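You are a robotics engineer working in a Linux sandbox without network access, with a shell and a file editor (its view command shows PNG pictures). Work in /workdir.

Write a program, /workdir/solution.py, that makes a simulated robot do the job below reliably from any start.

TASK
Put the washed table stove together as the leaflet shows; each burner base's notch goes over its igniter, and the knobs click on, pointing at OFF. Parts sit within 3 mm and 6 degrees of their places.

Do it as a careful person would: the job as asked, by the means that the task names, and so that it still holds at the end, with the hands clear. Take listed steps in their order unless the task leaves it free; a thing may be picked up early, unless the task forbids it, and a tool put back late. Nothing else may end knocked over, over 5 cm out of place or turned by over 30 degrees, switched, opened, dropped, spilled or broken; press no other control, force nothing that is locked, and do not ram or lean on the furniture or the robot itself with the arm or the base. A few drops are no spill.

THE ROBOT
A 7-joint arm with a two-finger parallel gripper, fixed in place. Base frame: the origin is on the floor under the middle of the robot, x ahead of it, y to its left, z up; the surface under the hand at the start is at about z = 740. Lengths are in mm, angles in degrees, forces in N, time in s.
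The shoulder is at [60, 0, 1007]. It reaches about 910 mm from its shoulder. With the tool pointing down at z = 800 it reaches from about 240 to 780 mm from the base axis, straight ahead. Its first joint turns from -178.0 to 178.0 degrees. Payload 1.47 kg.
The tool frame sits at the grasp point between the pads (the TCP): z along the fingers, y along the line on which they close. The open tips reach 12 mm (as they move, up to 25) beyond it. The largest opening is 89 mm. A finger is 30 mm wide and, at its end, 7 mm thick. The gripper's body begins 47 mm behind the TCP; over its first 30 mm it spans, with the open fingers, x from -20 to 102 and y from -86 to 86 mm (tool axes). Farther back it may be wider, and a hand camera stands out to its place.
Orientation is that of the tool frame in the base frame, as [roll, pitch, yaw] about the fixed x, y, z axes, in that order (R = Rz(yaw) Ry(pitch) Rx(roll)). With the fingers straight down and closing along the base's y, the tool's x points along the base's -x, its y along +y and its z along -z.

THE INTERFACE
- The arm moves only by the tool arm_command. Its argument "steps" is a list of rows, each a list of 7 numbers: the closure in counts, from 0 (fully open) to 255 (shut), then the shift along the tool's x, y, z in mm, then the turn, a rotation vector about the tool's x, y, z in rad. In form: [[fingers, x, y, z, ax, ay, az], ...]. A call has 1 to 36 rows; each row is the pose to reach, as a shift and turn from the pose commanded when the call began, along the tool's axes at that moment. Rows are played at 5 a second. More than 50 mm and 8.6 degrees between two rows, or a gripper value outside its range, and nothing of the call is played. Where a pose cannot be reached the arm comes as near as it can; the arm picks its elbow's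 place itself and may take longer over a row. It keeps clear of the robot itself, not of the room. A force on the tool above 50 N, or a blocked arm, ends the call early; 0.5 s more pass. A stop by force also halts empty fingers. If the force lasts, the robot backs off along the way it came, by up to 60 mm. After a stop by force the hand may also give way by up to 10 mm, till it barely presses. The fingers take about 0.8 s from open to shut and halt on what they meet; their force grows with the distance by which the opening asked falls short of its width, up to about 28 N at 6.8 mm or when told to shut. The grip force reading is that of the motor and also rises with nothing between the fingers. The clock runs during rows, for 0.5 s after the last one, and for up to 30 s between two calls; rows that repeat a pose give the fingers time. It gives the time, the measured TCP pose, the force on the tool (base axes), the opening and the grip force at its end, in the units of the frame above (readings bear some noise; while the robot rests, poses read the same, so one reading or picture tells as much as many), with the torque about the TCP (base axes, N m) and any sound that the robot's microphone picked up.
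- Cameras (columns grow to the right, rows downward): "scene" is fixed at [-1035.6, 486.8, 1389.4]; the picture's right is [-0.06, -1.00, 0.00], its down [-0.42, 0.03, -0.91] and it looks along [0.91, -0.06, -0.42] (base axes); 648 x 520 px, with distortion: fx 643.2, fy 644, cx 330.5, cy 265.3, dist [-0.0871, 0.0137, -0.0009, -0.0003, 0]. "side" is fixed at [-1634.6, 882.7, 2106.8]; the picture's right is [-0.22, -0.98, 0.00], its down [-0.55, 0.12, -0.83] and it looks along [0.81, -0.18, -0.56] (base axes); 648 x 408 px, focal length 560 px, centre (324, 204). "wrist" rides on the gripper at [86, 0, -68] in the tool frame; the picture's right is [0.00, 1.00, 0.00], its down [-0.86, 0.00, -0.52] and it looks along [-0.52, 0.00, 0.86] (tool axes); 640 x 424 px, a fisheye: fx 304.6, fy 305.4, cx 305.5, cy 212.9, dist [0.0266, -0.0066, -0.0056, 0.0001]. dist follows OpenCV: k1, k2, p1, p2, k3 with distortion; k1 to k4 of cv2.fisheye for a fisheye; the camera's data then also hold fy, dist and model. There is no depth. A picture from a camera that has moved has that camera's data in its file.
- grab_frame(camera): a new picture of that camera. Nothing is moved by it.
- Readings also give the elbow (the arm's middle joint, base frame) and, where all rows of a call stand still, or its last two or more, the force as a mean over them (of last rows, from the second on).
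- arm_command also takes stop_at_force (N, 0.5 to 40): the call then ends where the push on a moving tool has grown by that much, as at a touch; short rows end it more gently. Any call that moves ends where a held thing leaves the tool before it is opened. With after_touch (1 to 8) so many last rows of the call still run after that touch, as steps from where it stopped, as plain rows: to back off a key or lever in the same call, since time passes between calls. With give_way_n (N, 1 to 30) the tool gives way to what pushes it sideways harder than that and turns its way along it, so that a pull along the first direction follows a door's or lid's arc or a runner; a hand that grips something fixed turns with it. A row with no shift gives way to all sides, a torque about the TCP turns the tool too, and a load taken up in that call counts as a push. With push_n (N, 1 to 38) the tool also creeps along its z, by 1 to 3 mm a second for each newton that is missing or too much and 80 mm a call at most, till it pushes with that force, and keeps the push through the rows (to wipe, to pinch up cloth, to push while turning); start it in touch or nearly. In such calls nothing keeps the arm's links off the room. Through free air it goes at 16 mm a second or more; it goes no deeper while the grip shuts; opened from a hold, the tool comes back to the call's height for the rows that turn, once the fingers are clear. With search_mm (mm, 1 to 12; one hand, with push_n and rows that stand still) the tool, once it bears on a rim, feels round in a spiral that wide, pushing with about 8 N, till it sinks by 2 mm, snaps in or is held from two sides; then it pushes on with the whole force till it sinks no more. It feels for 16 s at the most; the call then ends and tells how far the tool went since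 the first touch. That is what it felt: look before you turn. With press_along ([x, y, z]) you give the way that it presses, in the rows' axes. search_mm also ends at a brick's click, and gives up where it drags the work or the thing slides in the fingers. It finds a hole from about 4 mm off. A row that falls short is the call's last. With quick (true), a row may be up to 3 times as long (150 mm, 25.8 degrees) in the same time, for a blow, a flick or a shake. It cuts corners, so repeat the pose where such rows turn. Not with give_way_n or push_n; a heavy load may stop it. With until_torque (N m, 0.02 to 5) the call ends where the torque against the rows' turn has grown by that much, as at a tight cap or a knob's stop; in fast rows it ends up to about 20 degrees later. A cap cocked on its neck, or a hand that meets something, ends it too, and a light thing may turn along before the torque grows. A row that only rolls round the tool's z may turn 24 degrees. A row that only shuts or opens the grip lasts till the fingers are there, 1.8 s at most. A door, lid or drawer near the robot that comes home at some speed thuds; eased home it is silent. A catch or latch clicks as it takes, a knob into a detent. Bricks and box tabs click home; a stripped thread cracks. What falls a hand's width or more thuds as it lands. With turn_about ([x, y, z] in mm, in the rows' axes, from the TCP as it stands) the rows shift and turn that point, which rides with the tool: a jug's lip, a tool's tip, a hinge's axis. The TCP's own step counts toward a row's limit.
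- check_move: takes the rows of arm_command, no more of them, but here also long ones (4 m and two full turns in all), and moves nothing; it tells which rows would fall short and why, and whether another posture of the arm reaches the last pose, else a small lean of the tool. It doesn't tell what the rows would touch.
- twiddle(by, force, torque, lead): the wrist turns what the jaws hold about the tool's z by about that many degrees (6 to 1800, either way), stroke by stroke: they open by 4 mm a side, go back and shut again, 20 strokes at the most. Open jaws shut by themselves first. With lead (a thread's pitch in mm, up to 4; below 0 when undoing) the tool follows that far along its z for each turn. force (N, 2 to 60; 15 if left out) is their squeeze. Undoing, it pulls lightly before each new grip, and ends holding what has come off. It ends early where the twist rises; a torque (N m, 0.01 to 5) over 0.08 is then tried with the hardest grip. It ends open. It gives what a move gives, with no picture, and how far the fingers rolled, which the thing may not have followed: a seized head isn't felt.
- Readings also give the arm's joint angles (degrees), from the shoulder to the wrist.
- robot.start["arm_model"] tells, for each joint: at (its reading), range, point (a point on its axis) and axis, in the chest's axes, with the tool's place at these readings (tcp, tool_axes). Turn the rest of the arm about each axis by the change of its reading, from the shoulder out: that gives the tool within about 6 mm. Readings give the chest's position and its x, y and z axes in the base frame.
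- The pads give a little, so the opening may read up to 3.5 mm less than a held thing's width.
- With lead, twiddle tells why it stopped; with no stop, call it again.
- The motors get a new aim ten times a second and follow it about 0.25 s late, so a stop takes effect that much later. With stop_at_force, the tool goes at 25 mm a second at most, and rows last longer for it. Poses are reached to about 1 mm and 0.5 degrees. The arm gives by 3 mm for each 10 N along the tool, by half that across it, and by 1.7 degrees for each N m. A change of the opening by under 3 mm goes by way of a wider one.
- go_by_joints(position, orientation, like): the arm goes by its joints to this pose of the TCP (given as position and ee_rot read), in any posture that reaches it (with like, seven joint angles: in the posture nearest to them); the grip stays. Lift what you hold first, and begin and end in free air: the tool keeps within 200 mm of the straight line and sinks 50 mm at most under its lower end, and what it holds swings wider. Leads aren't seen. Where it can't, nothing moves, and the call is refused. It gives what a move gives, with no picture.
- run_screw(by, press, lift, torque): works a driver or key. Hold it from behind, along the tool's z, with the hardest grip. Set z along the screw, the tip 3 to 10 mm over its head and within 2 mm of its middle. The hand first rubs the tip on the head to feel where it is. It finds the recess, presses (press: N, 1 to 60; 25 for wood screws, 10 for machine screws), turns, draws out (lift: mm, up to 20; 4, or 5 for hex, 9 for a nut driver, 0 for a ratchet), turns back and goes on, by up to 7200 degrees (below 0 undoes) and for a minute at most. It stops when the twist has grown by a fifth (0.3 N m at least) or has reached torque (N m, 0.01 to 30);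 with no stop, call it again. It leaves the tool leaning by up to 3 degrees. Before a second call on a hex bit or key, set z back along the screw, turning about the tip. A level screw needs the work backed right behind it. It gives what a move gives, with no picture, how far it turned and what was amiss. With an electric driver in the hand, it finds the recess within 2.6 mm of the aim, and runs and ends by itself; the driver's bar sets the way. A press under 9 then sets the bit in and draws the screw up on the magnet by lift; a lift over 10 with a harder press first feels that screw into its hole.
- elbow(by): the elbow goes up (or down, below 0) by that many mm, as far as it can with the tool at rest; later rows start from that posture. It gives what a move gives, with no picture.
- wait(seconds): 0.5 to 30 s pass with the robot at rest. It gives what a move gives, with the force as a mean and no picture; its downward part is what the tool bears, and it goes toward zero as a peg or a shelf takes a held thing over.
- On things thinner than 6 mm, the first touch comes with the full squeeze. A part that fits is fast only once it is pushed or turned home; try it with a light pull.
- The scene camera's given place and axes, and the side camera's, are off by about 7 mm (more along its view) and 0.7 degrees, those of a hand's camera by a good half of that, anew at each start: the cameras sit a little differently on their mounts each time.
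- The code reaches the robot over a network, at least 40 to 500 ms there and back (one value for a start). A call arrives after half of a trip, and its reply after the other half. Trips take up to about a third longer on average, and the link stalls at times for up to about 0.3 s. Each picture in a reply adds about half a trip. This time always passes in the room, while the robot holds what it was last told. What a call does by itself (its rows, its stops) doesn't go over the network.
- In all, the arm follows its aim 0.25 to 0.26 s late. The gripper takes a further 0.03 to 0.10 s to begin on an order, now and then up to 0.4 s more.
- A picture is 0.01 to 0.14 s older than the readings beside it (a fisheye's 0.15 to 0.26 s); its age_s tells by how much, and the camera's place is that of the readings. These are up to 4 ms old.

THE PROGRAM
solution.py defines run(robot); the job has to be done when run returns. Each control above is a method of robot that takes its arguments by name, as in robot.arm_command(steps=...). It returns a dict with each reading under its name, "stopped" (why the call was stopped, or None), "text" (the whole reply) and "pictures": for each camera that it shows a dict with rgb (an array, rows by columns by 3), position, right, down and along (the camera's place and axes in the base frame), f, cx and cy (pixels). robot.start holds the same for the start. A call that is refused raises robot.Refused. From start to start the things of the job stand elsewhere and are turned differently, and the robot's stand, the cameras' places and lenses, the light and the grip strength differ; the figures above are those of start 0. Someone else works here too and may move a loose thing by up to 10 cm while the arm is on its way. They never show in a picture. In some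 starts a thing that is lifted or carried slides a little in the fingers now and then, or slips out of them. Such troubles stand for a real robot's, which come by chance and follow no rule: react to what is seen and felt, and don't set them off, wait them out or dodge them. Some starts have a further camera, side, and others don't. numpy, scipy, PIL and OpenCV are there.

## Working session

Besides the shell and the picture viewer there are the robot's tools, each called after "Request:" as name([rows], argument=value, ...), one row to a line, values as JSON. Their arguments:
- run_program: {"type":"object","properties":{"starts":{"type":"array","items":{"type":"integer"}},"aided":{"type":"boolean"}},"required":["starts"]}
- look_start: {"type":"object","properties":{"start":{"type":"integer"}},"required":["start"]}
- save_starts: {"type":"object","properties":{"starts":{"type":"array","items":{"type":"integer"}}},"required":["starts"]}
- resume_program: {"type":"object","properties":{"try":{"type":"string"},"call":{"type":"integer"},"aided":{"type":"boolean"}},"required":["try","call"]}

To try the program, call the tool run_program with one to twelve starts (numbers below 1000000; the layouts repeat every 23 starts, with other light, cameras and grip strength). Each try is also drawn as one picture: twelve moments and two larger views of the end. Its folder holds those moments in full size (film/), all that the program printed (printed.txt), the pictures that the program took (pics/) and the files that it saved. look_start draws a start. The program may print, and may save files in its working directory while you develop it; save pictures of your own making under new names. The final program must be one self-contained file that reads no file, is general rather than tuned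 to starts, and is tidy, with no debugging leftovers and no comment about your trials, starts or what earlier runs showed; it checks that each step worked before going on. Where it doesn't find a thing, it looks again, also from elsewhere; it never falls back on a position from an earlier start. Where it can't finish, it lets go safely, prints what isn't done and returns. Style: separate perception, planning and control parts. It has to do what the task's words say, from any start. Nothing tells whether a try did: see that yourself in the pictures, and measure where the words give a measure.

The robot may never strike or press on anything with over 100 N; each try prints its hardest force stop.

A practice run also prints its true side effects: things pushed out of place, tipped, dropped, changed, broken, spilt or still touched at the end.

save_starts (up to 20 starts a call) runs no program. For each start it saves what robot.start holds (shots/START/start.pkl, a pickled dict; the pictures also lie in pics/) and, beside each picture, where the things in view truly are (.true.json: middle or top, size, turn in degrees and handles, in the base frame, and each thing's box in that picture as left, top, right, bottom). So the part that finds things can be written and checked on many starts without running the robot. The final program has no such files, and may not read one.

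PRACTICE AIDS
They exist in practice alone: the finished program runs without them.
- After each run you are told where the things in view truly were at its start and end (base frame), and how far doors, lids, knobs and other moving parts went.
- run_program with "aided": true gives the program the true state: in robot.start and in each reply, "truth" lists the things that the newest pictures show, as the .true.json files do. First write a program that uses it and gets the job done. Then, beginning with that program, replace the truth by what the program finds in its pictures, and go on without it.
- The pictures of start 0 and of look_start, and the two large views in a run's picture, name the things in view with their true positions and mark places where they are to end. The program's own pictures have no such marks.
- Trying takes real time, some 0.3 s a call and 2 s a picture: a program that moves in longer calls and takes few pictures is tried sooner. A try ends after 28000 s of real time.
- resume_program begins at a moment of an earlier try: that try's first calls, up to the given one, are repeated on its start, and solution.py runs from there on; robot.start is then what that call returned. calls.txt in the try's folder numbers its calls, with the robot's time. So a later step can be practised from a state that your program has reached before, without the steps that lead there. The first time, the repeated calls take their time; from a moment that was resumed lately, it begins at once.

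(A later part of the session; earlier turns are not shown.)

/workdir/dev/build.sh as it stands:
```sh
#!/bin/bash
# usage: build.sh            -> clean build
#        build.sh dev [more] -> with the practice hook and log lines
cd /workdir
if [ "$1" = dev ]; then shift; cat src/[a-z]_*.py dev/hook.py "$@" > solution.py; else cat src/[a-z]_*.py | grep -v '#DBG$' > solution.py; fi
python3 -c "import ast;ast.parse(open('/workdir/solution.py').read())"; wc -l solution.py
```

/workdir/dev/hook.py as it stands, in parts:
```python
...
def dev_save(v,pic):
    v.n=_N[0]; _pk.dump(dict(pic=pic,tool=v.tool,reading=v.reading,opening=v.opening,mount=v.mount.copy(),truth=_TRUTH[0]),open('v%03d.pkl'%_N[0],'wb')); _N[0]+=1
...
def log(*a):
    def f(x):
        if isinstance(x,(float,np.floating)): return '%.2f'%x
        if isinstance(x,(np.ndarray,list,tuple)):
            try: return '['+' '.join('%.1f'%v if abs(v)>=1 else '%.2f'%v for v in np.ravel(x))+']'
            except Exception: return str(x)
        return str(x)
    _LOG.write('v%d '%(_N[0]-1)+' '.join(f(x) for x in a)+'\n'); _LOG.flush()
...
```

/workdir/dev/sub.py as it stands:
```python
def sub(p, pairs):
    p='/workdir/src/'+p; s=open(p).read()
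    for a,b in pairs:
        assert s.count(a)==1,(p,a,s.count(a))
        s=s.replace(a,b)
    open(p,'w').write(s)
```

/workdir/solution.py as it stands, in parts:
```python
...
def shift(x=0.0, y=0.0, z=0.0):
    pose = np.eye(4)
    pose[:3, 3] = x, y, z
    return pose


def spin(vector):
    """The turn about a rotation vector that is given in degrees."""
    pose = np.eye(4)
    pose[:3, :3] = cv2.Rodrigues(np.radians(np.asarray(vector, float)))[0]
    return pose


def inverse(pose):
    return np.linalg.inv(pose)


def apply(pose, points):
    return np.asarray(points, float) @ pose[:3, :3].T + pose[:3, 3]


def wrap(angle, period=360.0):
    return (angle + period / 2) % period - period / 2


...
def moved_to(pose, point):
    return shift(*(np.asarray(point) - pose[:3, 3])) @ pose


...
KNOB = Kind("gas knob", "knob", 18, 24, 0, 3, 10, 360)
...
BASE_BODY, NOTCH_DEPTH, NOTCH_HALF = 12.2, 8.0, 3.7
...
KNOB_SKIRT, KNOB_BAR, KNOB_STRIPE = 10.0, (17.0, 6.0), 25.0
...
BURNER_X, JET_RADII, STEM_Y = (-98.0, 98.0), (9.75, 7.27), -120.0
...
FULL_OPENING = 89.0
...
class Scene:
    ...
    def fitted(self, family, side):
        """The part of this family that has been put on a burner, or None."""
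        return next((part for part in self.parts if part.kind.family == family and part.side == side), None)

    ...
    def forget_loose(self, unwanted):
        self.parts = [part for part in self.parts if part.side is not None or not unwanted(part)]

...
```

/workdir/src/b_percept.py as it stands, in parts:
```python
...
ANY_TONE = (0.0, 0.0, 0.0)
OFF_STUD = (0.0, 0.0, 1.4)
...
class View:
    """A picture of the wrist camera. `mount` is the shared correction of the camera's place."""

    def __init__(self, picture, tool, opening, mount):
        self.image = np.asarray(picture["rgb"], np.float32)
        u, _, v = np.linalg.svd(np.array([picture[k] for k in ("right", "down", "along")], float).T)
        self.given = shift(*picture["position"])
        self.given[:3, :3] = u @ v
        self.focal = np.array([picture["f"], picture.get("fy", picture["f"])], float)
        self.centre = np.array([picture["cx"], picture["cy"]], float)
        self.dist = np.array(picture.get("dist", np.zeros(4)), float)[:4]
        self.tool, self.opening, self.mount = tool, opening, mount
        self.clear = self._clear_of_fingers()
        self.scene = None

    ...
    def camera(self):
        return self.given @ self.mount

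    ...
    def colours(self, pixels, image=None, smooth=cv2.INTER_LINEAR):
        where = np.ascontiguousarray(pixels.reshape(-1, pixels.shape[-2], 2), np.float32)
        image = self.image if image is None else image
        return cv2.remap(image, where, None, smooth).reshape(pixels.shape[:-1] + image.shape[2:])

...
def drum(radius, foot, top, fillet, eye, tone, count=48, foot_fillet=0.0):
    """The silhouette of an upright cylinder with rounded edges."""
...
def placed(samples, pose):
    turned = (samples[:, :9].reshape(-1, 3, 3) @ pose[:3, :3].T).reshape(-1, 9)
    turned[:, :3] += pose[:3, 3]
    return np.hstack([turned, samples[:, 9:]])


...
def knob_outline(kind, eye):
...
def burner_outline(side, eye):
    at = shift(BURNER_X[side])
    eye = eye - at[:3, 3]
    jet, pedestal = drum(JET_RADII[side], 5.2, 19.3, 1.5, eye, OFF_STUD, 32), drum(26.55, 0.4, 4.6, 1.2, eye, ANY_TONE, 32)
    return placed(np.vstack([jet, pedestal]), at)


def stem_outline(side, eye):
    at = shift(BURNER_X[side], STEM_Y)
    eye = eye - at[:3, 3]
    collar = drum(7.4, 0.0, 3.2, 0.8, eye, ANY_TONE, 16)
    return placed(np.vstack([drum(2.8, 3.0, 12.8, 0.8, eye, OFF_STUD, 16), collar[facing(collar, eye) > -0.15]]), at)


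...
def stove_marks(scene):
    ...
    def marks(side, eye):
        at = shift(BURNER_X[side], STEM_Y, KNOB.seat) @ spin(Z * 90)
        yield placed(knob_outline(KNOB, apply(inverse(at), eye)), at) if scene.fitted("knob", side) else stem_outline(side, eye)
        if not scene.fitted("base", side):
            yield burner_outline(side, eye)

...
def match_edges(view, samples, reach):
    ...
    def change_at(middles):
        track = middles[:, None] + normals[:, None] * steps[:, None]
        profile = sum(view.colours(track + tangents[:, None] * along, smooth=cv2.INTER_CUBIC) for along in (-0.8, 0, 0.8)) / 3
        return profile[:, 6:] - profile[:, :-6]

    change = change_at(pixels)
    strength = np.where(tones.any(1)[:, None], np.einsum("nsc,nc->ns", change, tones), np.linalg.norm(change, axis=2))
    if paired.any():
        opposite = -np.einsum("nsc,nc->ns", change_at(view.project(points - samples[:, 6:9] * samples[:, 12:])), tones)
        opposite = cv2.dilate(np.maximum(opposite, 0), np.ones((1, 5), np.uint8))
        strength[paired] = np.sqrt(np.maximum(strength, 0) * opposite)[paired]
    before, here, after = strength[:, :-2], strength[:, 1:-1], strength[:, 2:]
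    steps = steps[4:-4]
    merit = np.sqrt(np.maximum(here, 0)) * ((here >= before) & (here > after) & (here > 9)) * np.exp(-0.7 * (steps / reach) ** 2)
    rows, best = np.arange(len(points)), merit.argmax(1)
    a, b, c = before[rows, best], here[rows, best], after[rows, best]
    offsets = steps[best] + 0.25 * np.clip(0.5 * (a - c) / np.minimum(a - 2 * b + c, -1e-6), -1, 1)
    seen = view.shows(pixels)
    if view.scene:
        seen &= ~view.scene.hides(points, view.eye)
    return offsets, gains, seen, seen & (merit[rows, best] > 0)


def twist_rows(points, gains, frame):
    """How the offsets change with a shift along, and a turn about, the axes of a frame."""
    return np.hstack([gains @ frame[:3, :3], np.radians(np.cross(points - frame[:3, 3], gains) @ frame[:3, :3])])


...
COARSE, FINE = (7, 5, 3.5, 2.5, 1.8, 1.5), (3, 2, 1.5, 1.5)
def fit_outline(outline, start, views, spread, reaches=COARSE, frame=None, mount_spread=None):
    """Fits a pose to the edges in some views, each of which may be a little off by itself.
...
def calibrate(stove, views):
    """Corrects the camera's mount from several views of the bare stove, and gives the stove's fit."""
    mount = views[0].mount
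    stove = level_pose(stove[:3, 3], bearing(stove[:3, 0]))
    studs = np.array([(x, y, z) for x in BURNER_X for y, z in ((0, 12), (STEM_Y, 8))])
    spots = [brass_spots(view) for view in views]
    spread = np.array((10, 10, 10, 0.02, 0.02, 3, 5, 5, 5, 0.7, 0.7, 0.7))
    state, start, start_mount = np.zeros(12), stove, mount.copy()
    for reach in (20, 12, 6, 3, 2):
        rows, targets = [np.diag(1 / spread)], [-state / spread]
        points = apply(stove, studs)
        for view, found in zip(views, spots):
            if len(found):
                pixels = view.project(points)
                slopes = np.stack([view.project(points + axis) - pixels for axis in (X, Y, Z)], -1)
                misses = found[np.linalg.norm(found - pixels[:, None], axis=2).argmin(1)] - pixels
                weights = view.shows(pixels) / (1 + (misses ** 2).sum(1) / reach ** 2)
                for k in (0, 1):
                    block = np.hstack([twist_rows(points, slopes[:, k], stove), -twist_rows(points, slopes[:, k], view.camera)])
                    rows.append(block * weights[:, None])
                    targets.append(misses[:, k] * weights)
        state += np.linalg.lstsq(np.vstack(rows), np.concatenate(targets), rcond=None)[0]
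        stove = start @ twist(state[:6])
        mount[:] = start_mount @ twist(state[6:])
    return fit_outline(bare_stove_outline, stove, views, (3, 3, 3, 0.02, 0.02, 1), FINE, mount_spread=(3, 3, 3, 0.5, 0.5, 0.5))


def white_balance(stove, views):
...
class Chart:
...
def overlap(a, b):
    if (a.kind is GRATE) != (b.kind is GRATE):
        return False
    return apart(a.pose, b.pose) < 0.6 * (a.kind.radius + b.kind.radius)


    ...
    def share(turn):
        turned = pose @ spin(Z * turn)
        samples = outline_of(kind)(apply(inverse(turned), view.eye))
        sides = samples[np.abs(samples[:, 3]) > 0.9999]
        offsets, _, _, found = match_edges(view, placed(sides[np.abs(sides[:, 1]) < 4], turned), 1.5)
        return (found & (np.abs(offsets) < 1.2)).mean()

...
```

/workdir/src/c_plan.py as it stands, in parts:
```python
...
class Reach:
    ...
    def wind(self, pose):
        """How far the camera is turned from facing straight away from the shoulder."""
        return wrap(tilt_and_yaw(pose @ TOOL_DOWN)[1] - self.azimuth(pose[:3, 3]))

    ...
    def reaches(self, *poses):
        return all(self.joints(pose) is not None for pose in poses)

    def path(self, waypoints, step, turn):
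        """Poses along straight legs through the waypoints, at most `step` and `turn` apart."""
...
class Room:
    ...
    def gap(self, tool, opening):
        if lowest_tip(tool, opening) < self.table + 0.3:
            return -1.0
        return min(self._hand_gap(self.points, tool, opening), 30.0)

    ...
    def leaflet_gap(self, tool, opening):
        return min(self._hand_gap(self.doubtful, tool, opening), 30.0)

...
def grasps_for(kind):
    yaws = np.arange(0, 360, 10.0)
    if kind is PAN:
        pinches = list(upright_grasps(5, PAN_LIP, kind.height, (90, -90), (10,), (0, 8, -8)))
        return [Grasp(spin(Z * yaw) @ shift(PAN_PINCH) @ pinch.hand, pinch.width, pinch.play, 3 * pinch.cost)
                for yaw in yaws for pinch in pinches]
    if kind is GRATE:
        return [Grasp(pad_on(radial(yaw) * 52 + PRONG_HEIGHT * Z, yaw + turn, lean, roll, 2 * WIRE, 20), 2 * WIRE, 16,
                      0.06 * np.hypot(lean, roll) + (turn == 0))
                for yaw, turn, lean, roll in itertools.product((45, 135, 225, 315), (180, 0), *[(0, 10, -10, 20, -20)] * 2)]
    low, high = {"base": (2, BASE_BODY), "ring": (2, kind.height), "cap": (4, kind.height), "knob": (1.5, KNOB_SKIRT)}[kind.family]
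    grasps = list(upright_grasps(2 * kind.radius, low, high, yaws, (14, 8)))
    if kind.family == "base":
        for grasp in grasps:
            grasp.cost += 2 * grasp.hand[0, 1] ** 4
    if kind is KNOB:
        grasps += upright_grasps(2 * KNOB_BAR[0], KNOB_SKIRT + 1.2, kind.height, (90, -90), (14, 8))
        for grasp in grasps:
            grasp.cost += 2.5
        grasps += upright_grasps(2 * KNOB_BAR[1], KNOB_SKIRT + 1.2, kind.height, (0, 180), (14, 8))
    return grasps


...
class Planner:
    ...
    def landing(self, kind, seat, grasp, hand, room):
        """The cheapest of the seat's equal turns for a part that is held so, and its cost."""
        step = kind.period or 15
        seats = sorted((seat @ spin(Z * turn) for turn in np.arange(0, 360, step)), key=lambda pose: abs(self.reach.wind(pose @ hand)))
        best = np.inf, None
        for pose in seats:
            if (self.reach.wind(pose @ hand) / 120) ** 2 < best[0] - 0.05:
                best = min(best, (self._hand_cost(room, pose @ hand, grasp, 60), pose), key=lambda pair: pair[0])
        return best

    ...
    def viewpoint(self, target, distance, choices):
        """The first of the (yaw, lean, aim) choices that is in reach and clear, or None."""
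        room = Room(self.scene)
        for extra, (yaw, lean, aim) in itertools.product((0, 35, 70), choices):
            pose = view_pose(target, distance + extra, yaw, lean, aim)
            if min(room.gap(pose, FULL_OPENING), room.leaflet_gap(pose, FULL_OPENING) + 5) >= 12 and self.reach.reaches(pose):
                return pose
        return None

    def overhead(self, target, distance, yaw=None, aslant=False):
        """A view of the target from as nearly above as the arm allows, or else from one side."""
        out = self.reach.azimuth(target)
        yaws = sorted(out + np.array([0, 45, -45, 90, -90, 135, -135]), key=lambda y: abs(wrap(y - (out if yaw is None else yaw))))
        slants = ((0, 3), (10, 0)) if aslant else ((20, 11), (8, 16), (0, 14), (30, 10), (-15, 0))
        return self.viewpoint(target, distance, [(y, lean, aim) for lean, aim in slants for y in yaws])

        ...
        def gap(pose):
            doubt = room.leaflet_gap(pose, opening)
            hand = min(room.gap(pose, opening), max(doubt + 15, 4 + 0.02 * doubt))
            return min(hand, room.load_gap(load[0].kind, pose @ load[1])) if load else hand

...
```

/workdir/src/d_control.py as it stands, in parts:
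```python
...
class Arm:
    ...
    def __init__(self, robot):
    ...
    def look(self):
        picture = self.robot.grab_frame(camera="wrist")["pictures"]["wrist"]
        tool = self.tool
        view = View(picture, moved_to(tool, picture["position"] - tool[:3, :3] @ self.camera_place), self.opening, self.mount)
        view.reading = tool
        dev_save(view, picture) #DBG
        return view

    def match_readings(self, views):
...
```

```bash
cd /workdir; sed -n 1475,1960p solution.py
```

```text
# ======================================================================================

STEPS = [(kind, side) for kinds in ((PAN, PAN), (LARGE_BASE, SMALL_BASE), (LARGE_RING, SMALL_RING),
                                    (LARGE_CAP, SMALL_CAP), (GRATE, GRATE), (KNOB, KNOB))
         for side, kind in enumerate(kinds)]


def name_of(kind, side):
    return f"the {('left', 'right')[side]} {kind.name}"


@dataclass(eq=False)
class Hold:
    """A part in the fingers."""
    part: Part
    grasp: Grasp
    hand: np.ndarray    # the tool's pose in the part's frame, as last seen
    width: float        # the opening that was read on gripping it


class Job:
    SEARCH_HEIGHT = TABLE_GUESS + 345
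    SURVEY = ((390, -90), (380, 130), (0, -170), (-380, 100), (-390, -90))
    WIDER_SURVEY = ((-300, -170), (-300, 0), (-330, 200), (-520, 120), (-520, -120), (-130, -190), (130, -190),
                    (300, -170), (520, -120), (520, 120), (330, 200), (300, 0), (0, 130))
    ATTEMPTS = 10

    def __init__(self, robot):
        self.arm = Arm(robot)
        self.scene = self.planner = self.hold = None
        self.missed = []    # poses at which the part that is wanted next was not got

    # ---- getting about -----------------------------------------------------------------

    def look(self):
        view = self.arm.look()
        view.scene = self.scene
        return view

    def go_clear_to(self, goal, opening=None):
        arm, hold = self.arm, self.hold
        load = (hold.part, inverse(hold.hand)) if hold else None
        waypoints = self.planner.route(arm.aim, goal, max(arm.opening, opening or 0), load)
        if waypoints is None:
            raise Trouble("no clear way was found")
        if opening:
            arm.set_opening(opening)
        arm.follow(waypoints, rest=2)

    def unroll(self):
        """Brings the arm back to its usual posture; rolled over, its first joint is soon at its end."""
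        arm = self.arm
        upright, outer = self.planner.perches(arm.reach.azimuth(arm.aim[:3, 3]))
        with suppress(Trouble):
            self.go_clear_to(upright)
        if arm.tool[2, 3] > upright[2, 3] - 40:
            with suppress(Trouble):
                arm.swing_to(outer)

    def travel(self, goal, opening=None):
        if self.arm.roll > 90 and not self.hold:
            self.unroll()
        self.go_clear_to(goal, opening)
        self.arm.lift_elbow()

    def look_from(self, pose):
        """The view from a pose, or None if there is no such pose or no getting there."""
        if pose is None:
            return None
        try:
            self.travel(pose, FULL_OPENING)
        except Trouble as trouble:
            self.back_off()
            return None
        return self.look()

    def look_down_on(self, target, distance, yaw=None, aslant=False):
        return self.look_from(self.planner.overhead(target, distance, yaw, aslant))

    def back_off(self):
        """Draws the empty hand back if it is close to something."""
        arm = self.arm
        if Room(self.scene).gap(arm.aim, FULL_OPENING) < 12 or arm.aim[2, 3] < self.scene.top + 20:
            with suppress(Trouble):
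                arm.follow([backed(arm.aim, 30)], step=10)

    # ---- the stove ---------------------------------------------------------------------

    def find_stove(self):
        """Looks round from high above the table until the stove is seen."""
        arm = self.arm
        first = float(np.clip(arm.reach.azimuth(arm.tool[:3, 3]), -50, 50))
        if arm.tool[2, 3] < self.SEARCH_HEIGHT - 20:
            with suppress(Trouble):
                arm.follow([moved_to(arm.tool, (*arm.tool[:2, 3], self.SEARCH_HEIGHT))])
        for distance, lean, azimuths in ((450, 10, (-50, -25, 0, 25, 50)), (530, 10, (-80, -40, 0, 40, 80)),
                                         (380, 0, (-60, -30, 0, 30, 60))):
            for azimuth in sorted(azimuths, key=lambda a: abs(a - first)):
                point = arm.reach.shoulder + distance * radial(azimuth)
                with suppress(Trouble):
                    arm.swing_to(tool_pose((*point[:2], self.SEARCH_HEIGHT), azimuth, lean))
                stove = find_bare_stove(arm.look())
                if stove is not None:
                    return stove
        raise Stuck("the stove was not found")

    def measure_stove(self):
        """Views the stove from several sides, to place it and to correct the camera's mount."""
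        scene, views = self.scene, []
        for x, turn, lean, distance in ((0, 0, 18, 250), (-30, 115, 0, 215), (-20, 60, -22, 205),
                                        (20, -60, -22, 205), (30, -115, 0, 215), (0, -60, 25, 220)):
            choices = [(scene.back + turn + more, lean * less, 8) for less in (1, 0.6, 0) for more in (0, 20, -20)]
            views.append(self.look_from(self.planner.viewpoint(scene.at(x, -50), distance, choices)))
        views = [view for view in views if view]
        if len(views) < 3:
            return False
        self.arm.match_readings(views)
        fit = calibrate(scene.stove, views)
        scene.stove, scene.white = fit.pose, white_balance(fit.pose, views)
        return fit.support > 0.5

    def check_stove(self):
        """Makes sure that the stove still stands where it did, or follows it; tells whether it has moved."""
        scene = self.scene
        for distance, turn, aslant in ((210, 0, True), (240, 0, False), (300, 45, True)):
            view = self.look_down_on(scene.at(0, -90), distance, scene.back + turn, aslant)
            pose = find_stove_again(scene, view) if view else None
            if pose is not None:
                moved = max(apart(pose @ shift(x), scene.stove @ shift(x)) for x in BURNER_X) > 1.8
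                if moved:
                    scene.move_stove(pose)
                return moved
        raise Trouble("the stove was not seen where it stood")

    # ---- finding the next part ---------------------------------------------------------

    def note_parts(self, found, wanted=None, closer=False):
        """Adds to the loose parts. Those of the wanted kind oust older ones, as do closer sightings of the same."""
        scene = self.scene
        scene.forget_loose(lambda old: any(overlap(old, new) and (new.kind is wanted or closer and new.kind is old.kind) for new in found))
        scene.parts = [part for part in scene.parts if part.side is not None] + distinct(scene.loose + found)

    def survey(self, spot, distance, wanted=None, aslant=False):
        """Notes the parts that lie on the table round a spot of the stove's frame."""
        view = self.look_down_on(self.scene.at(*spot, -STOVE_HEIGHT), distance, aslant=aslant)
        if view:
            self.note_parts(parts_on_table(self.scene, view), wanted)

    def search_round(self, kind, point):
        """Looks for a part that is not where it was, round that place."""
        scene = self.scene
        out = self.arm.reach.azimuth(point)
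        for distance, yaw, aslant in ((290, out, False), (270, out + 90, True), (270, out - 90, True)):
            view = self.look_down_on(point, distance, yaw, aslant)
            if view:
                found = parts_on_table(scene, view, point, 150 + kind.radius)
                if scene.over_stove(point, 40):
                    found += parts_on_stove(scene, view, kind)
                self.note_parts(found, kind)
                if any(part.kind is kind for part in found):
                    return

    def search_everywhere(self, kind):
        """Looks over the table and the stove, at one more spot each time that it is asked to go on."""
        scene = self.scene
        for aslant, spots in itertools.product((False, True), (self.SURVEY, self.WIDER_SURVEY)):
            for spot in spots:
                self.survey(spot, 280, kind, aslant)
                yield True
            for x in BURNER_X:
                view = self.look_down_on(scene.at(x, -30), 230, scene.back + (45 if spots is self.SURVEY else -45), aslant)
                self.note_parts(parts_on_stove(scene, view, kind) if view else [], kind)
                yield True

    def confirm(self, part, seat):
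        """Looks at a part from close by and notes its neighbours; gives the view that bears it out, or None."""
        scene, kind = self.scene, part.kind
        grasp = self.planner.grasp(part, seat)
        yaw = tilt_and_yaw(part.pose @ grasp.hand @ TOOL_DOWN)[1] if grasp else None
        for aslant in (False, True):
            view = self.look_down_on(part.middle, 130 + 0.8 * kind.radius, yaw, aslant)
            seen = refit(part, view, scene.white) if view else None
            if seen is None or not scene.could_be_loose(seen):
                continue
            others = [other for other in parts_on_table(scene, view, seen.middle, 110 + kind.radius) if other.support > 0.6]
            if seen.support < 0.75 and any(overlap(other, seen) and other.support > seen.support + 0.15 for other in others):
                continue
            part.pose, part.support = seen.pose, seen.support
            scene.parts.remove(part)
            self.note_parts(others, closer=True)
            scene.forget_loose(lambda other: overlap(other, part))
            scene.parts.append(part)
            scene.boards = board_points(scene, [view], part.middle)
            return view
        scene.parts.remove(part)
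        return None

    def misses(self, part):
        return sum(apart(part.pose, pose) < 15 for pose in self.missed)

    def locate(self, kind, side):
        """The nearest loose part of this kind, and a close view that shows it."""
        seat, search = place_of(self.scene, kind, side), self.search_everywhere(kind)

        def rank(part):
            return max(self.misses(part), 1) + (part.support < 0.65), apart(part.pose, seat)

        while len(self.missed) < 25:
            part = min((part for part in self.scene.loose if part.kind is kind), key=rank, default=None)
            # A place that has failed twice may hold a mere likeness, so the search goes on first.
            if (part is None or self.misses(part) == 2) and next(search, False):
                continue
            if part is None:
                break
            view = self.confirm(part, seat)
            self.missed.append(part.pose)
            if view:
                return part, view
            if self.misses(part) < 3:
                self.search_round(kind, part.middle)
        raise Stuck(f"{name_of(kind, side)} was not found")

    # ---- taking it ---------------------------------------------------------------------

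    def approach(self, part, side, first):
        """Brings the open fingers over the part and gives the grasp, once a second view bears it out."""
        scene, planner = self.scene, self.planner
        part.pose = fit_resting(scene, part, [first]).pose
        views = [first]
        for _ in range(3):
            planned, grasp = part.pose, planner.grasp(part, seat_of(scene, part.kind, side))
            if grasp is None:
                scene.forget_loose(lambda other: other.support < 0.8 and apart(other.pose, part.pose) < 100)
                self.search_round(part.kind, part.middle)
                raise Trouble("no grasp is in reach and clear")
            self.travel(backed(planned @ grasp.hand, planner.APPROACH), grasp.opening)
            views.append(self.look())
            fit = fit_resting(scene, part, views)
            if fit.support < 0.45:
                raise Trouble("it is no longer where it was")
            part.pose = fit.pose
            change = inverse(planned) @ part.pose
            if np.linalg.norm(change[:3, 3]) < 2.5 and np.linalg.norm(turn_vector(change)) < 4:
                break
        return grasp

    def take(self, part, grasp):
        arm = self.arm
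        goal = part.pose @ grasp.hand
        self.planner.tried.append(goal)
        arm.follow([backed(goal, self.planner.APPROACH), backed(goal, 26)], step=12, rest=0)
        if arm.probe(goal, 5, 3.5) and (inverse(goal) @ arm.tool)[2, 3] < -2.5:
            raise Trouble("the fingers met something")
        arm.grip(0)
        if abs(arm.opening - grasp.width) > 3.2:
            arm.grip(max(grasp.opening, arm.opening + 6))
            raise Trouble("the fingers did not close on it")
        view = self.look()
        self.hold = Hold(part, grasp, hand_after_closing(part.kind, view, inverse(part.pose) @ view.tool), arm.opening)
        arm.follow([raised(arm.aim, part.kind.lead_in + 12)], step=8, rest=0)
        self.check_hold()

    def is_holding(self):
        return self.hold is not None and self.arm.opening > 1.2 and abs(self.arm.opening - self.hold.width) < 3

    def check_hold(self):
        if not self.is_holding():
            raise Trouble("it has slipped out")

    def review_hold(self):
        self.check_hold()
        self.hold.hand = hand_after_carrying(self.hold.part.kind, self.look(), self.hold.hand)

    # ---- setting it down ---------------------------------------------------------------

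    def height_over(self, seat):
        self.check_hold()
        return (inverse(seat) @ self.arm.tool @ inverse(self.hold.hand))[2, 3]

    def ease_in(self, seat):
        """Works a part that has stopped on a rim down onto its seat; tells whether it got there."""
        arm = self.arm
        # A pan that lies on a rim tilts in the fingers, so only its miss to the side tells of that.
        miss = seat[:3, 3] - (arm.tool @ inverse(self.hold.hand))[:3, 3]
        if self.hold.part.kind is PAN and np.linalg.norm(miss[:2]) > 1.5:
            arm.probe(shift(*(0.7 * miss[:2]), 0.3) @ arm.aim, 5, 0.6)
            arm.wiggle_in(1.2, 3)
        for radius in (1.5, 1.5, 2.5):
            if self.height_over(seat) > 1.4:
                arm.wiggle_in(radius, 3)
        if self.height_over(seat) > 2.2:
            arm.feel_in(4, 9)
        return self.height_over(seat) < 2.2

    def click_on(self, seat, snaps):
        """Pushes a knob onto its stem; it is on if it has clicked, or if it resists a light pull."""
        arm = self.arm
        if self.height_over(seat) > 3:
            arm.wiggle_in(1.2, 3)
        if arm.snaps == snaps:
            arm.feel_in(3.5, 18)
        if arm.snaps > snaps:
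            return True
        return self.height_over(seat) < 2.2 and arm.probe(raised(arm.aim, 5), 5, 0.5)

    def lower_onto(self, seat):
        """Lowers the held part by touch; tells whether it is home."""
        arm, kind = self.arm, self.hold.part.kind
        goal, snaps = seat @ self.hold.hand, arm.snaps
        arm.follow([raised(goal, kind.lead_in + 4)], step=8, rest=0)
        arm.probe(raised(goal, -3), 3, 1.1)
        return self.click_on(seat, snaps) if kind is KNOB else self.ease_in(seat)

    def centre(self, place):
        """Slides a seated part, and with it those below, to the middle of the play that they have."""
        arm = self.arm
        off = place[:3, 3] - (arm.aim @ inverse(self.hold.hand))[:3, 3]
        if np.linalg.norm(off[:2]) > 0.7:
            arm.probe(shift(off[0], off[1], 0.3) @ arm.aim, 6, 0.6)

    def let_go(self):
        arm, hold = self.arm, self.hold
        hold.part.pose = arm.tool @ inverse(hold.hand)
        self.hold = None
        arm.grip(hold.grasp.opening)
        arm.follow([backed(arm.aim, self.planner.APPROACH)], step=10, rest=2)

    def set_down(self, side):
        """Carries the held part to its seat and leaves it there; tells whether it was felt to be home."""
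        arm, scene, hold = self.arm, self.scene, self.hold
        kind = hold.part.kind
        seat = self.planner.landing(kind, seat_of(scene, kind, side), hold.grasp, hold.grasp.hand, Room(scene, hold.part))[1]
        if seat is None:
            raise Trouble("there is no room to set it down")
        hover = kind.lead_in + 15
        self.travel(raised(seat @ hold.hand, hover))
        for again in (True, True, False):
            self.review_hold()
            home = self.lower_onto(seat)
            if home or not again:
                break
            arm.follow([raised(arm.aim, hover - self.height_over(seat))], step=5, rest=2)
        if home and kind.family in ("base", "ring", "cap"):
            self.centre(place_of(scene, kind, side))
        self.let_go()
        return home

    # ---- checking ----------------------------------------------------------------------

    def inspect(self, part, side, views):
        """Views a part that should be in its place, from more sides if need be; tells whether it is."""
        kind, place = part.kind, place_of(self.scene, part.kind, side)
        yaw = tilt_and_yaw(self.arm.aim @ TOOL_DOWN)[1]
        more = (self.look_down_on(part.middle, 125 + 0.8 * kind.radius, yaw + turn, aslant)
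                for turn, aslant in ((0, False), (60, True), (-60, True), (120, True), (-120, False)))
        good = []
        for view in itertools.chain(views, more):
            if view and fit_placed(part, place, [view]).support > 0.55:
                good.append(view)
                if len(good) >= 2:
                    fit = fit_placed(part, place, good)
                    part.pose = fit.pose
                    if is_seated(kind, fit.pose, place):
                        return True
                    if len(good) >= 3:
                        break
        return False

    def audit(self):
        """Looks over the parts that lie on top; those that are out of place count as loose again."""
        scene = self.scene
        for side in (0, 1):
            stack = [scene.fitted(family, side) for family in ("cap", "ring", "base", "pan")]
            for part in filter(None, (next(filter(None, stack), None), scene.fitted("grate", side))):
                if not self.inspect(part, side, []):
                    print(f"On looking again, {name_of(part.kind, side)} is not in its place.")
                    part.side = None

    # ---- getting out of trouble --------------------------------------------------------

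    def put_back(self):
        """Sets the held part down where it came from, or else on whatever is below it."""
        arm, hold = self.arm, self.hold
        origin = hold.part.pose @ hold.hand
        try:
            if apart(arm.aim, origin) > 6:
                arm.follow([raised(arm.aim, 20)], step=8)
                self.travel(raised(origin, 30))
            arm.probe(raised(origin, -3), 4, 2)
        except Trouble:
            with suppress(Trouble):
                arm.probe(raised(arm.aim, self.scene.table - (arm.aim @ inverse(hold.hand))[2, 3]), 4, 3)
        self.let_go()

    def seek_fallen(self):
        """Looks for a part that has slipped out, below the hand and back where it was taken."""
        arm, hold = self.arm, self.hold
        here, origin = arm.tool @ inverse(hold.hand), hold.part.pose
        self.hold = None
        arm.grip(hold.grasp.opening)
        self.back_off()
        self.scene.parts.remove(hold.part)
        for pose in [here, origin] if apart(here, origin) > 80 else [origin]:
            self.search_round(hold.part.kind, np.r_[pose[:2, 3], self.scene.table + 20])

    def free_hand(self):
        """Leaves the hand empty and clear of things."""
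        with suppress(Trouble):
            if self.hold:
                self.arm.grip(0)
                if self.is_holding():
                    self.put_back()
                else:
                    self.seek_fallen()
        self.back_off()

    def withdraw(self):
        arm = self.arm
        self.free_hand()
        point = self.scene.at(0, -40, 170)
        try:
            self.travel(tool_pose(point, arm.reach.azimuth(point) + np.clip(arm.reach.wind(arm.aim), -90, 90)), FULL_OPENING)
        except Trouble:
            with suppress(Trouble):
                arm.follow([raised(arm.aim, max(0.0, point[2] - arm.aim[2, 3]))])

    # ---- the steps ---------------------------------------------------------------------

    def begin(self):
        for _ in range(3):
            self.scene = Scene(self.find_stove())
            self.planner = Planner(self.arm.reach, self.scene)
            if self.measure_stove():
                for spot in self.SURVEY:
                    self.survey(spot, 330)
                return
        raise Stuck("the stove could not be measured")

    def put(self, kind, side):
        part, view = self.locate(kind, side)
        self.take(part, self.approach(part, side, view))
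        self.missed.clear()
        home = self.set_down(side)
        seated = self.inspect(part, side, [self.look()])
        # A knob that has clicked is fast, and must not be pulled off for another try.
        done = home if kind is KNOB else seated
        if done:
            part.side = side
        # A pan sits as flat beside its burner as round it, so there the stove is checked as well.
        if (kind is PAN or not seated) and self.check_stove():
            self.audit()
        if not done:
            raise Trouble("it is not seated")

    def steps_left(self):
        return [(kind, side) for kind, side in STEPS if not (self.scene and self.scene.fitted(kind.family, side))]

    def assemble(self):
        attempts = Counter()
        while self.steps_left():
            step = self.steps_left()[0]
            attempts[step] += 1
            if attempts[step] > self.ATTEMPTS:
                raise Stuck(f"{name_of(*step)} could not be put in place")
            try:
                self.put(*step)
                if not self.steps_left():
                    self.check_stove()
                    self.audit()
            except Trouble as trouble:
                print(f"Trouble with {name_of(*step)}: {trouble}.")
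                self.free_hand()


def run(robot):
    job = Job(robot)
    try:
        job.begin()
        job.assemble()
    except Stuck as reason:
        print(f"Giving up: {reason}.")
    if job.scene:
        job.withdraw()
    left = job.steps_left()
    print("Not done: " + ", ".join(name_of(*step) for step in left) + "." if left else "The stove is put together.")
```

```bash
cd /workdir; grep -n '#DBG' src/*.py; python3 -m pyflakes solution.py 2>&1 | head; awk 'length>125' solution.py | wc -l; awk '{ if (length>125) print FILENAME":"FNR": "length }' solution.py; cat dev/hook.py; cat dev/sub.py; cat dev/score.py
```

```text
src/b_percept.py:368:            log(' marks', (inverse(scene.stove) @ fit.pose)[:3, 3], wrap(bearing(fit.pose[:3, 1]) - scene.back), fit.support, fit.seen) #DBG
src/b_percept.py:660:    log(' closed', dev_rel(view.tool, hand, fit)) #DBG
src/b_percept.py:677:    log(' turned', turn, shares[turn], shares[0]) #DBG
src/b_percept.py:692:    log(' hover', dev_rel(view.tool, hand, best[1]), view.opening) #DBG
src/d_control.py:53:        dev_save(view, picture) #DBG
src/d_control.py:128:        log(' feel', self.reading['text'].split('chest axes')[1][56:].split('truth')[0].replace('\n', ' | ')[:260]) #DBG
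src/d_control.py:142:            log(' elbow', self.reading["joint angles"][2]) #DBG
src/e_job.py:63:        log(' UNROLL', arm.reading["joint angles"]) #DBG
src/e_job.py:78:            log(' NOVIEW', trouble) #DBG
src/e_job.py:126:        log('stove', scene.stove[:3, 3], scene.back, fit.support) #DBG
src/e_job.py:167:                log(' round', [(p.kind.name, round(p.support, 2), dev_err(p)) for p in found if p.kind is kind]) #DBG
src/e_job.py:174:        log(' EVERYWHERE') #DBG
src/e_job.py:195:            log(' first', dev_err(seen), seen.support) #DBG
src/e_job.py:229:            log(' gone', dev_err(part)) #DBG
src/e_job.py:250:            log(' second', dev_err(Part(part.kind, fit.pose)), fit.support, fit.seen, 'z', fit.pose[2, 3] - scene.table, 'cost', grasp.cost, grasp.play, 'wind', self.arm.reach.wind(planned @ grasp.hand)) #DBG
src/e_job.py:267:        log(' shut', arm.opening, (inverse(goal) @ arm.tool)[:3, 3], arm.force) #DBG
src/e_job.py:304:                log(' wiggled', (inverse(seat) @ arm.tool @ inverse(self.hold.hand))[:3, 3]) #DBG
src/e_job.py:314:            log(' wiggled', (inverse(seat) @ arm.tool @ inverse(self.hold.hand))[:3, 3], dev_sound(arm)) #DBG
src/e_job.py:327:        log(' down', (inverse(seat) @ arm.tool @ inverse(self.hold.hand))[:3, 3], arm.force, dev_sound(arm)) #DBG
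src/e_job.py:336:            log(' centred', off) #DBG
src/e_job.py:380:                    log(' check', is_seated(kind, fit.pose, place), (inverse(place) @ fit.pose)[:3, 3], tilt_of(fit.pose), wrap(tilt_and_yaw(inverse(place) @ fit.pose)[1], kind.period or 1e-3), fit.support, dev_err(Part(kind, fit.pose))) #DBG
src/e_job.py:393:                log('-- audit', part.kind.name, side) #DBG
src/e_job.py:418:        log(' lost at', apply(inverse(self.scene.stove), here[:3, 3]), 'from', apply(inverse(self.scene.stove), origin[:3, 3])) #DBG
src/e_job.py:485:            log('==', step[0].name, step[1], self.arm.reading['time_s'], len(self.scene.parts)) #DBG
src/e_job.py:493:                log(' TROUBLE', trouble) #DBG
python3.13: No module named pyflakes
11
solution.py:470: 128
solution.py:495: 126
solution.py:506: 129
solution.py:655: 128
solution.py:661: 127
solution.py:1162: 131
solution.py:1218: 135
solution.py:1256: 126
solution.py:1263: 131
solution.py:1372: 126
solution.py:1614: 139

import pickle as _pk, time as _tm
np.set_printoptions(suppress=True,linewidth=200,precision=2)
_N=[0]; _TRUTH=[None]
def dev_save(v,pic):
    v.n=_N[0]; _pk.dump(dict(pic=pic,tool=v.tool,reading=v.reading,opening=v.opening,mount=v.mount.copy(),truth=_TRUTH[0]),open('v%03d.pkl'%_N[0],'wb')); _N[0]+=1
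class _Spy:
    def __init__(s,r): s._r=r
    def __getattr__(s,k): return getattr(s._r,k)
    def grab_frame(s,**k):
        r=s._r.grab_frame(**k); _TRUTH[0]=r.get('truth'); return r
_oinit=Arm.__init__
Arm.__init__=lambda s,r:_oinit(s,_Spy(r))
_LOG=open('log.txt','w')
def log(*a):
    def f(x):
        if isinstance(x,(float,np.floating)): return '%.2f'%x
        if isinstance(x,(np.ndarray,list,tuple)):
            try: return '['+' '.join('%.1f'%v if abs(v)>=1 else '%.2f'%v for v in np.ravel(x))+']'
            except Exception: return str(x)
        return str(x)
    _LOG.write('v%d '%(_N[0]-1)+' '.join(f(x) for x in a)+'\n'); _LOG.flush()
def dev_err(p):
    c=[t for t in _TRUTH[0] or [] if t['name']==p.kind.name]
    if not c: return 't%.1f'%tilt_of(p.pose)
    t=min(c,key=lambda t:np.linalg.norm(p.middle-t['centre'])); d=p.middle-t['centre']
    dy=wrap(tilt_and_yaw(p.pose)[1]-t['yaw']+{'base':90,'knob':-90}.get(p.kind.family,0),p.kind.period or 1e-3)
    return 'err(%.1f %.1f %.1f y%.0f t%.1f/%d)'%(*d,dy,tilt_of(p.pose),t['tilt'])
def dev_rel(tool,hand,fit):
    a=inverse(hand); b=inverse(tool)@fit.pose
    return 'rel(%.2f %.2f %.2f | %.1f %.1f %.1f s%.2f v%.2f)'%(*(b[:3,3]-a[:3,3]),*turn_vector(b@inverse(a)),fit.support,fit.seen)
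def dev_sound(arm):
    r=arm.reading; return str({k:v for k,v in r.items() if k=='heard' and not k.startswith(('stopped','joints allow')) and k not in ('mean force','time_s','position','ee_rot','wrist_force','torque','grip_width','grasp_force','joint angles','elbow','chest position','chest axes','text','pictures','truth') and v})
_CALLS=open('texts.txt','w')
_oplay=Arm._play
def _dplay(self,poses,**o):
    _oplay(self,poses,**o); r=self.reading
    _CALLS.write('v%d rows %d %s | %s\n'%(_N[0]-1,len(poses),o,' | '.join(l for l in r['text'].split('\n') if not l.startswith(('chest','joints allow','elbow','truth')))[:1100])); _CALLS.flush()
Arm._play=_dplay
_FITS=[]
def _rec(name):
    f=globals()[name]
    def g(*a,**k):
        r=f(*a,**k)
        import sys as _s
        if _s._getframe(1).f_code.co_name not in ('spot_parts',):
            vs=a[2] if name=='fit_part' else [a[1]]
            _FITS.append((name,a[0].name,[v.n for v in vs],a[1] if name=='fit_part' else a[2],r.pose)); _pk.dump(_FITS,open('fits.pkl','wb'))
        return r
    globals()[name]=g
_rec('fit_part'); _rec('fit_held')

Arm.force=property(lambda s: np.array(s.reading.get("mean force") or s.reading["wrist_force"], float))

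_MOV=[]
_ocall=Arm._call
def _dcall(self,control,aim=None,**k):
    before=self.aim.copy(); _ocall(self,control,aim,**k); r=self.reading
    _MOV.append((before,aim,self.tool,self.aim.copy(),r['stopped'],'out of reach' in r['text'],{a:(b if a!='steps' else len(b)) for a,b in k.items()})); _pk.dump(_MOV,open('moves.pkl','wb'))
Arm._call=_dcall
def sub(p, pairs):
    p='/workdir/src/'+p; s=open(p).read()
    for a,b in pairs:
        assert s.count(a)==1,(p,a,s.count(a))
        s=s.replace(a,b)
    open(p,'w').write(s)
import sys,glob,re,numpy as np
D=[];S=[]
for run in sorted(r for p in sys.argv[1:] for r in glob.glob('/workdir/runs/'+p+'*')):
    try: L=open(run+'/log.txt').read().split('\n')
    except Exception: continue
    ev=[l[:110] for l in L if re.search('TROUB|lost|gone|round|EVERY|NOVIEW|check False|UNROLL',l)]
    print(run.split('/')[-1]); [print('   ',e) for e in ev]
    for l in L:
        m=re.search(r' down \[(.*?)\]',l)
        if m: D.append([float(x) for x in m[1].split()][:2])
        m=re.search(r' shut \S+ \[(.*?)\]',l)
        if m: S.append([float(x) for x in m[1].split()][:2])
for n,A in (('down',D),('shut',S)):
    r=np.linalg.norm(A,axis=1); print(n,len(r),'median %.2f p90 %.2f p98 %.2f'%tuple(np.percentile(r,(50,90,98))))
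```

View /workdir/start0/pics/000_scene.png

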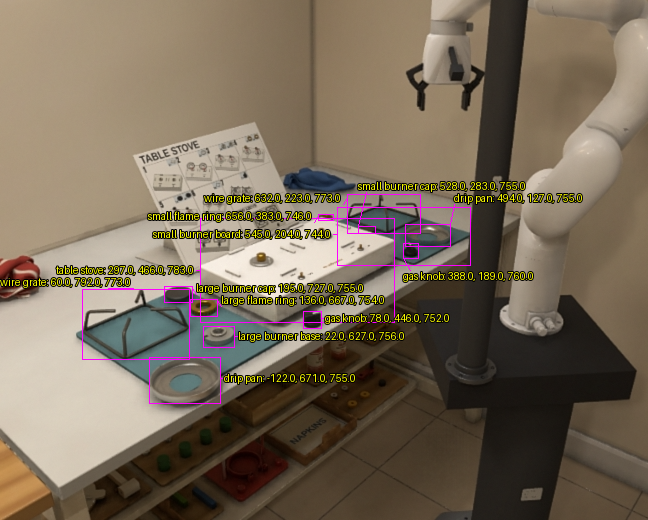

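```bash
cd /workdir; cp -r src src_bak_$(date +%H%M); cat > /tmp/ed.py <<'EOF'
import sys; sys.path.insert(0,'/workdir/dev')
from sub import sub
sub('b_percept.py',[
("""    def __init__(self, picture, tool, opening, mount):
""","""    def __init__(self, picture, tool, reading, opening, mount):
"""),
("""    \"\"\"A picture of the wrist camera. `mount` is the shared correction of the camera's place.\"\"\"
""","""    \"\"\"A picture of the wrist camera, with the tool's pose as the camera's place gives it and as it was read.

    `mount` is the correction of the camera's place, which all views share.\"\"\"
"""),
("""        self.tool, self.opening, self.mount = tool, opening, mount
""","""        self.tool, self.reading, self.opening, self.mount = tool, reading, opening, mount
"""),
("""    jet, pedestal = drum(JET_RADII[side], 5.2, 19.3, 1.5, eye, OFF_STUD, 32), drum(26.55, 0.4, 4.6, 1.2, eye, ANY_TONE, 32)
""","""    jet = drum(JET_RADII[side], 5.2, 19.3, 1.5, eye, OFF_STUD, 32)
    pedestal = drum(26.55, 0.4, 4.6, 1.2, eye, ANY_TONE, 32)
"""),
("""        at = shift(BURNER_X[side], STEM_Y, KNOB.seat) @ spin(Z * 90)
        yield placed(knob_outline(KNOB, apply(inverse(at), eye)), at) if scene.fitted("knob", side) else stem_outline(side, eye)
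""","""        if scene.fitted("knob", side):
            at = shift(BURNER_X[side], STEM_Y, KNOB.seat) @ spin(Z * 90)
            yield placed(knob_outline(KNOB, apply(inverse(at), eye)), at)
        else:
            yield stem_outline(side, eye)
"""),
("""        profile = sum(view.colours(track + tangents[:, None] * along, smooth=cv2.INTER_CUBIC) for along in (-0.8, 0, 0.8)) / 3
""","""        profile = sum(view.colours(track + tangents[:, None] * along, smooth=cv2.INTER_CUBIC)
                      for along in (-0.8, 0, 0.8)) / 3
"""),
("""    merit = np.sqrt(np.maximum(here, 0)) * ((here >= before) & (here > after) & (here > 9)) * np.exp(-0.7 * (steps / reach) ** 2)
""","""    peaks = (here >= before) & (here > after) & (here > 9)
    merit = np.sqrt(np.maximum(here, 0)) * peaks * np.exp(-0.7 * (steps / reach) ** 2)
"""),
("""                    block = np.hstack([twist_rows(points, slopes[:, k], stove), -twist_rows(points, slopes[:, k], view.camera)])
""","""                    block = np.hstack([twist_rows(points, slopes[:, k], stove),
                                       -twist_rows(points, slopes[:, k], view.camera)])
"""),
("""    return fit_outline(bare_stove_outline, stove, views, (3, 3, 3, 0.02, 0.02, 1), FINE, mount_spread=(3, 3, 3, 0.5, 0.5, 0.5))
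""","""    return fit_outline(bare_stove_outline, stove, views, (3, 3, 3, 0.02, 0.02, 1), FINE,
                       mount_spread=(3, 3, 3, 0.5, 0.5, 0.5))
"""),
])
sub('c_plan.py',[
("""    low, high = {"base": (2, BASE_BODY), "ring": (2, kind.height), "cap": (4, kind.height), "knob": (1.5, KNOB_SKIRT)}[kind.family]
""","""    low, high = {"base": (2, BASE_BODY), "ring": (2, kind.height), "cap": (4, kind.height),
                 "knob": (1.5, KNOB_SKIRT)}[kind.family]
"""),
("""        step = kind.period or 15
        seats = sorted((seat @ spin(Z * turn) for turn in np.arange(0, 360, step)), key=lambda pose: abs(self.reach.wind(pose @ hand)))
        best = np.inf, None
        for pose in seats:
""","""        seats = [seat @ spin(Z * turn) for turn in np.arange(0, 360, kind.period or 15)]
        best = np.inf, None
        for pose in sorted(seats, key=lambda pose: abs(self.reach.wind(pose @ hand))):
"""),
("""            if min(room.gap(pose, FULL_OPENING), room.leaflet_gap(pose, FULL_OPENING) + 5) >= 12 and self.reach.reaches(pose):
""","""            gap = min(room.gap(pose, FULL_OPENING), room.leaflet_gap(pose, FULL_OPENING) + 5)
            if gap >= 12 and self.reach.reaches(pose):
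"""),
("""        yaws = sorted(out + np.array([0, 45, -45, 90, -90, 135, -135]), key=lambda y: abs(wrap(y - (out if yaw is None else yaw))))
""","""        wanted = out if yaw is None else yaw
        yaws = sorted(out + np.array([0, 45, -45, 90, -90, 135, -135]), key=lambda y: abs(wrap(y - wanted)))
"""),
])
sub('d_control.py',[
("""        tool = self.tool
        view = View(picture, moved_to(tool, picture["position"] - tool[:3, :3] @ self.camera_place), self.opening, self.mount)
        view.reading = tool
        dev_save(view, picture) #DBG
        return view
""","""        reading = self.tool
        tool = moved_to(reading, picture["position"] - reading[:3, :3] @ self.camera_place)
        dev_save(View(picture, tool, reading, self.opening, self.mount), picture) #DBG
        return View(picture, tool, reading, self.opening, self.mount)
"""),
])
sub('e_job.py',[
("""        except Trouble as trouble:
            log(' NOVIEW', trouble) #DBG
""","""        except Trouble:
            log(' NOVIEW', __import__('sys').exc_info()[1]) #DBG
"""),
("""        scene = self.scene
        scene.forget_loose(lambda old: any(overlap(old, new) and (new.kind is wanted or closer and new.kind is old.kind) for new in found))
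""","""        def ousts(new, old):
            return overlap(old, new) and (new.kind is wanted or closer and new.kind is old.kind)

        scene = self.scene
        scene.forget_loose(lambda old: any(ousts(new, old) for new in found))
"""),
])
EOF
python3 /tmp/ed.py; grep -n 'View(' dev/*.py | head; 
for f in src/c_plan.py src/d_control.py; do head -c 120 $f | cat -A | head -3; done
dev/build.sh; awk '{ if (length>125) print FNR": "length }' solution.py
python3 - <<'EOF'
import ast,re,collections
src=open('/workdir/solution.py').read(); t=ast.parse(src)
names=collections.Counter(re.findall(r'[A-Za-z_][A-Za-z_0-9]*',src))
defs=set()
for n in ast.walk(t):
    if isinstance(n,(ast.FunctionDef,ast.ClassDef)): defs.add(n.name)
    if isinstance(n,ast.Name) and isinstance(n.ctx,ast.Store): defs.add(n.id)
    if isinstance(n,ast.Attribute) and isinstance(n.ctx,ast.Store): defs.add(n.attr)
    if isinstance(n,ast.alias): defs.add((n.asname or n.name))
print('once:',[d for d in defs if names[d]<2])
for f in ast.walk(t):
    if isinstance(f,ast.FunctionDef):
        st={n.id for n in ast.walk(f) if isinstance(n,ast.Name) and isinstance(n.ctx,ast.Store)}
        ld={n.id for n in ast.walk(f) if isinstance(n,ast.Name) and isinstance(n.ctx,ast.Load)}
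        u=[s for s in st-ld if s!='_']+[a.arg for a in f.args.args if a.arg not in ld and a.arg!='self']
        if u: print(f.name,u)
import builtins
mod={}; exec(src,mod)
allstore=defs|{a.arg for f in ast.walk(t) if isinstance(f,(ast.FunctionDef,ast.Lambda)) for a in f.args.args+f.args.kwonlyargs+([f.args.vararg] if f.args.vararg else [])+([f.args.kwarg] if f.args.kwarg else [])}|{h.name for h in ast.walk(t) if isinstance(h,ast.ExceptHandler)}
print('undefined:',{n.id for n in ast.walk(t) if isinstance(n,ast.Name) and isinstance(n.ctx,ast.Load)}-allstore-set(dir(builtins))-set(mod))
EOF
```

```text
dev/geo0.py:20:def load(pat): return {f.split('snap_')[1][:-4]:View(pickle.load(open(f,'rb'))['pictures']['wrist']) for f in sorted(glob.glob(pat))}
dev/lib.py:9:    d=pickle.load(open(f'{run}/v{n:03d}.pkl','rb')); v=View(d['pic'],d['tool'],d['opening'],d['mount'] if mount is None else mount); v.truth=d['truth']; v.n=n; v.extra=d; return v
dev/t1.py:9:    V.append(View(d['pictures']['wrist'],T,89,mount))
dev/t1.py:14:    v=View(S['pictures']['wrist'],T,89,np.eye(4)); p=find_bare_stove(v); print(s,len(brass_spots(v)),None if p is None else (apply(p,(0,-19.5,0)),round(bearing(p[:3,0]),1)))
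$
# ======================================================================================$
# Planning: the arm's reach$
$
# ======================================================================================$
# Control$
1973 solution.py
once: ['run']
pan_outline ['eye']
base_outline ['eye']
grate_outline ['kind']
undefined: set()
```

```bash
cd /workdir; sed -i "s/View(d\['pic'\],d\['tool'\],d\['opening'\]/View(d['pic'],d['tool'],d.get('reading'),d['opening']/" dev/lib.py
for f in c_plan d_control; do sed -i '1i\\' src/$f.py; done; dev/build.sh; grep -n -B3 '^# Planning: the arm\|^# Control\|^# The job' solution.py | cat -A | cut -c1-80; md5sum solution.py
```

```text
1975 solution.py
979-$
980-$
981-# ==========================================================================
982:# Planning: the arm's reach$
--$
1335-$
1336-$
1337-# =========================================================================
1338:# Control$
--$
1484-$
1485-$
1486-# =========================================================================
1487:# The job$
971215ca9033f08f015b36ea0e454cef  solution.py
```

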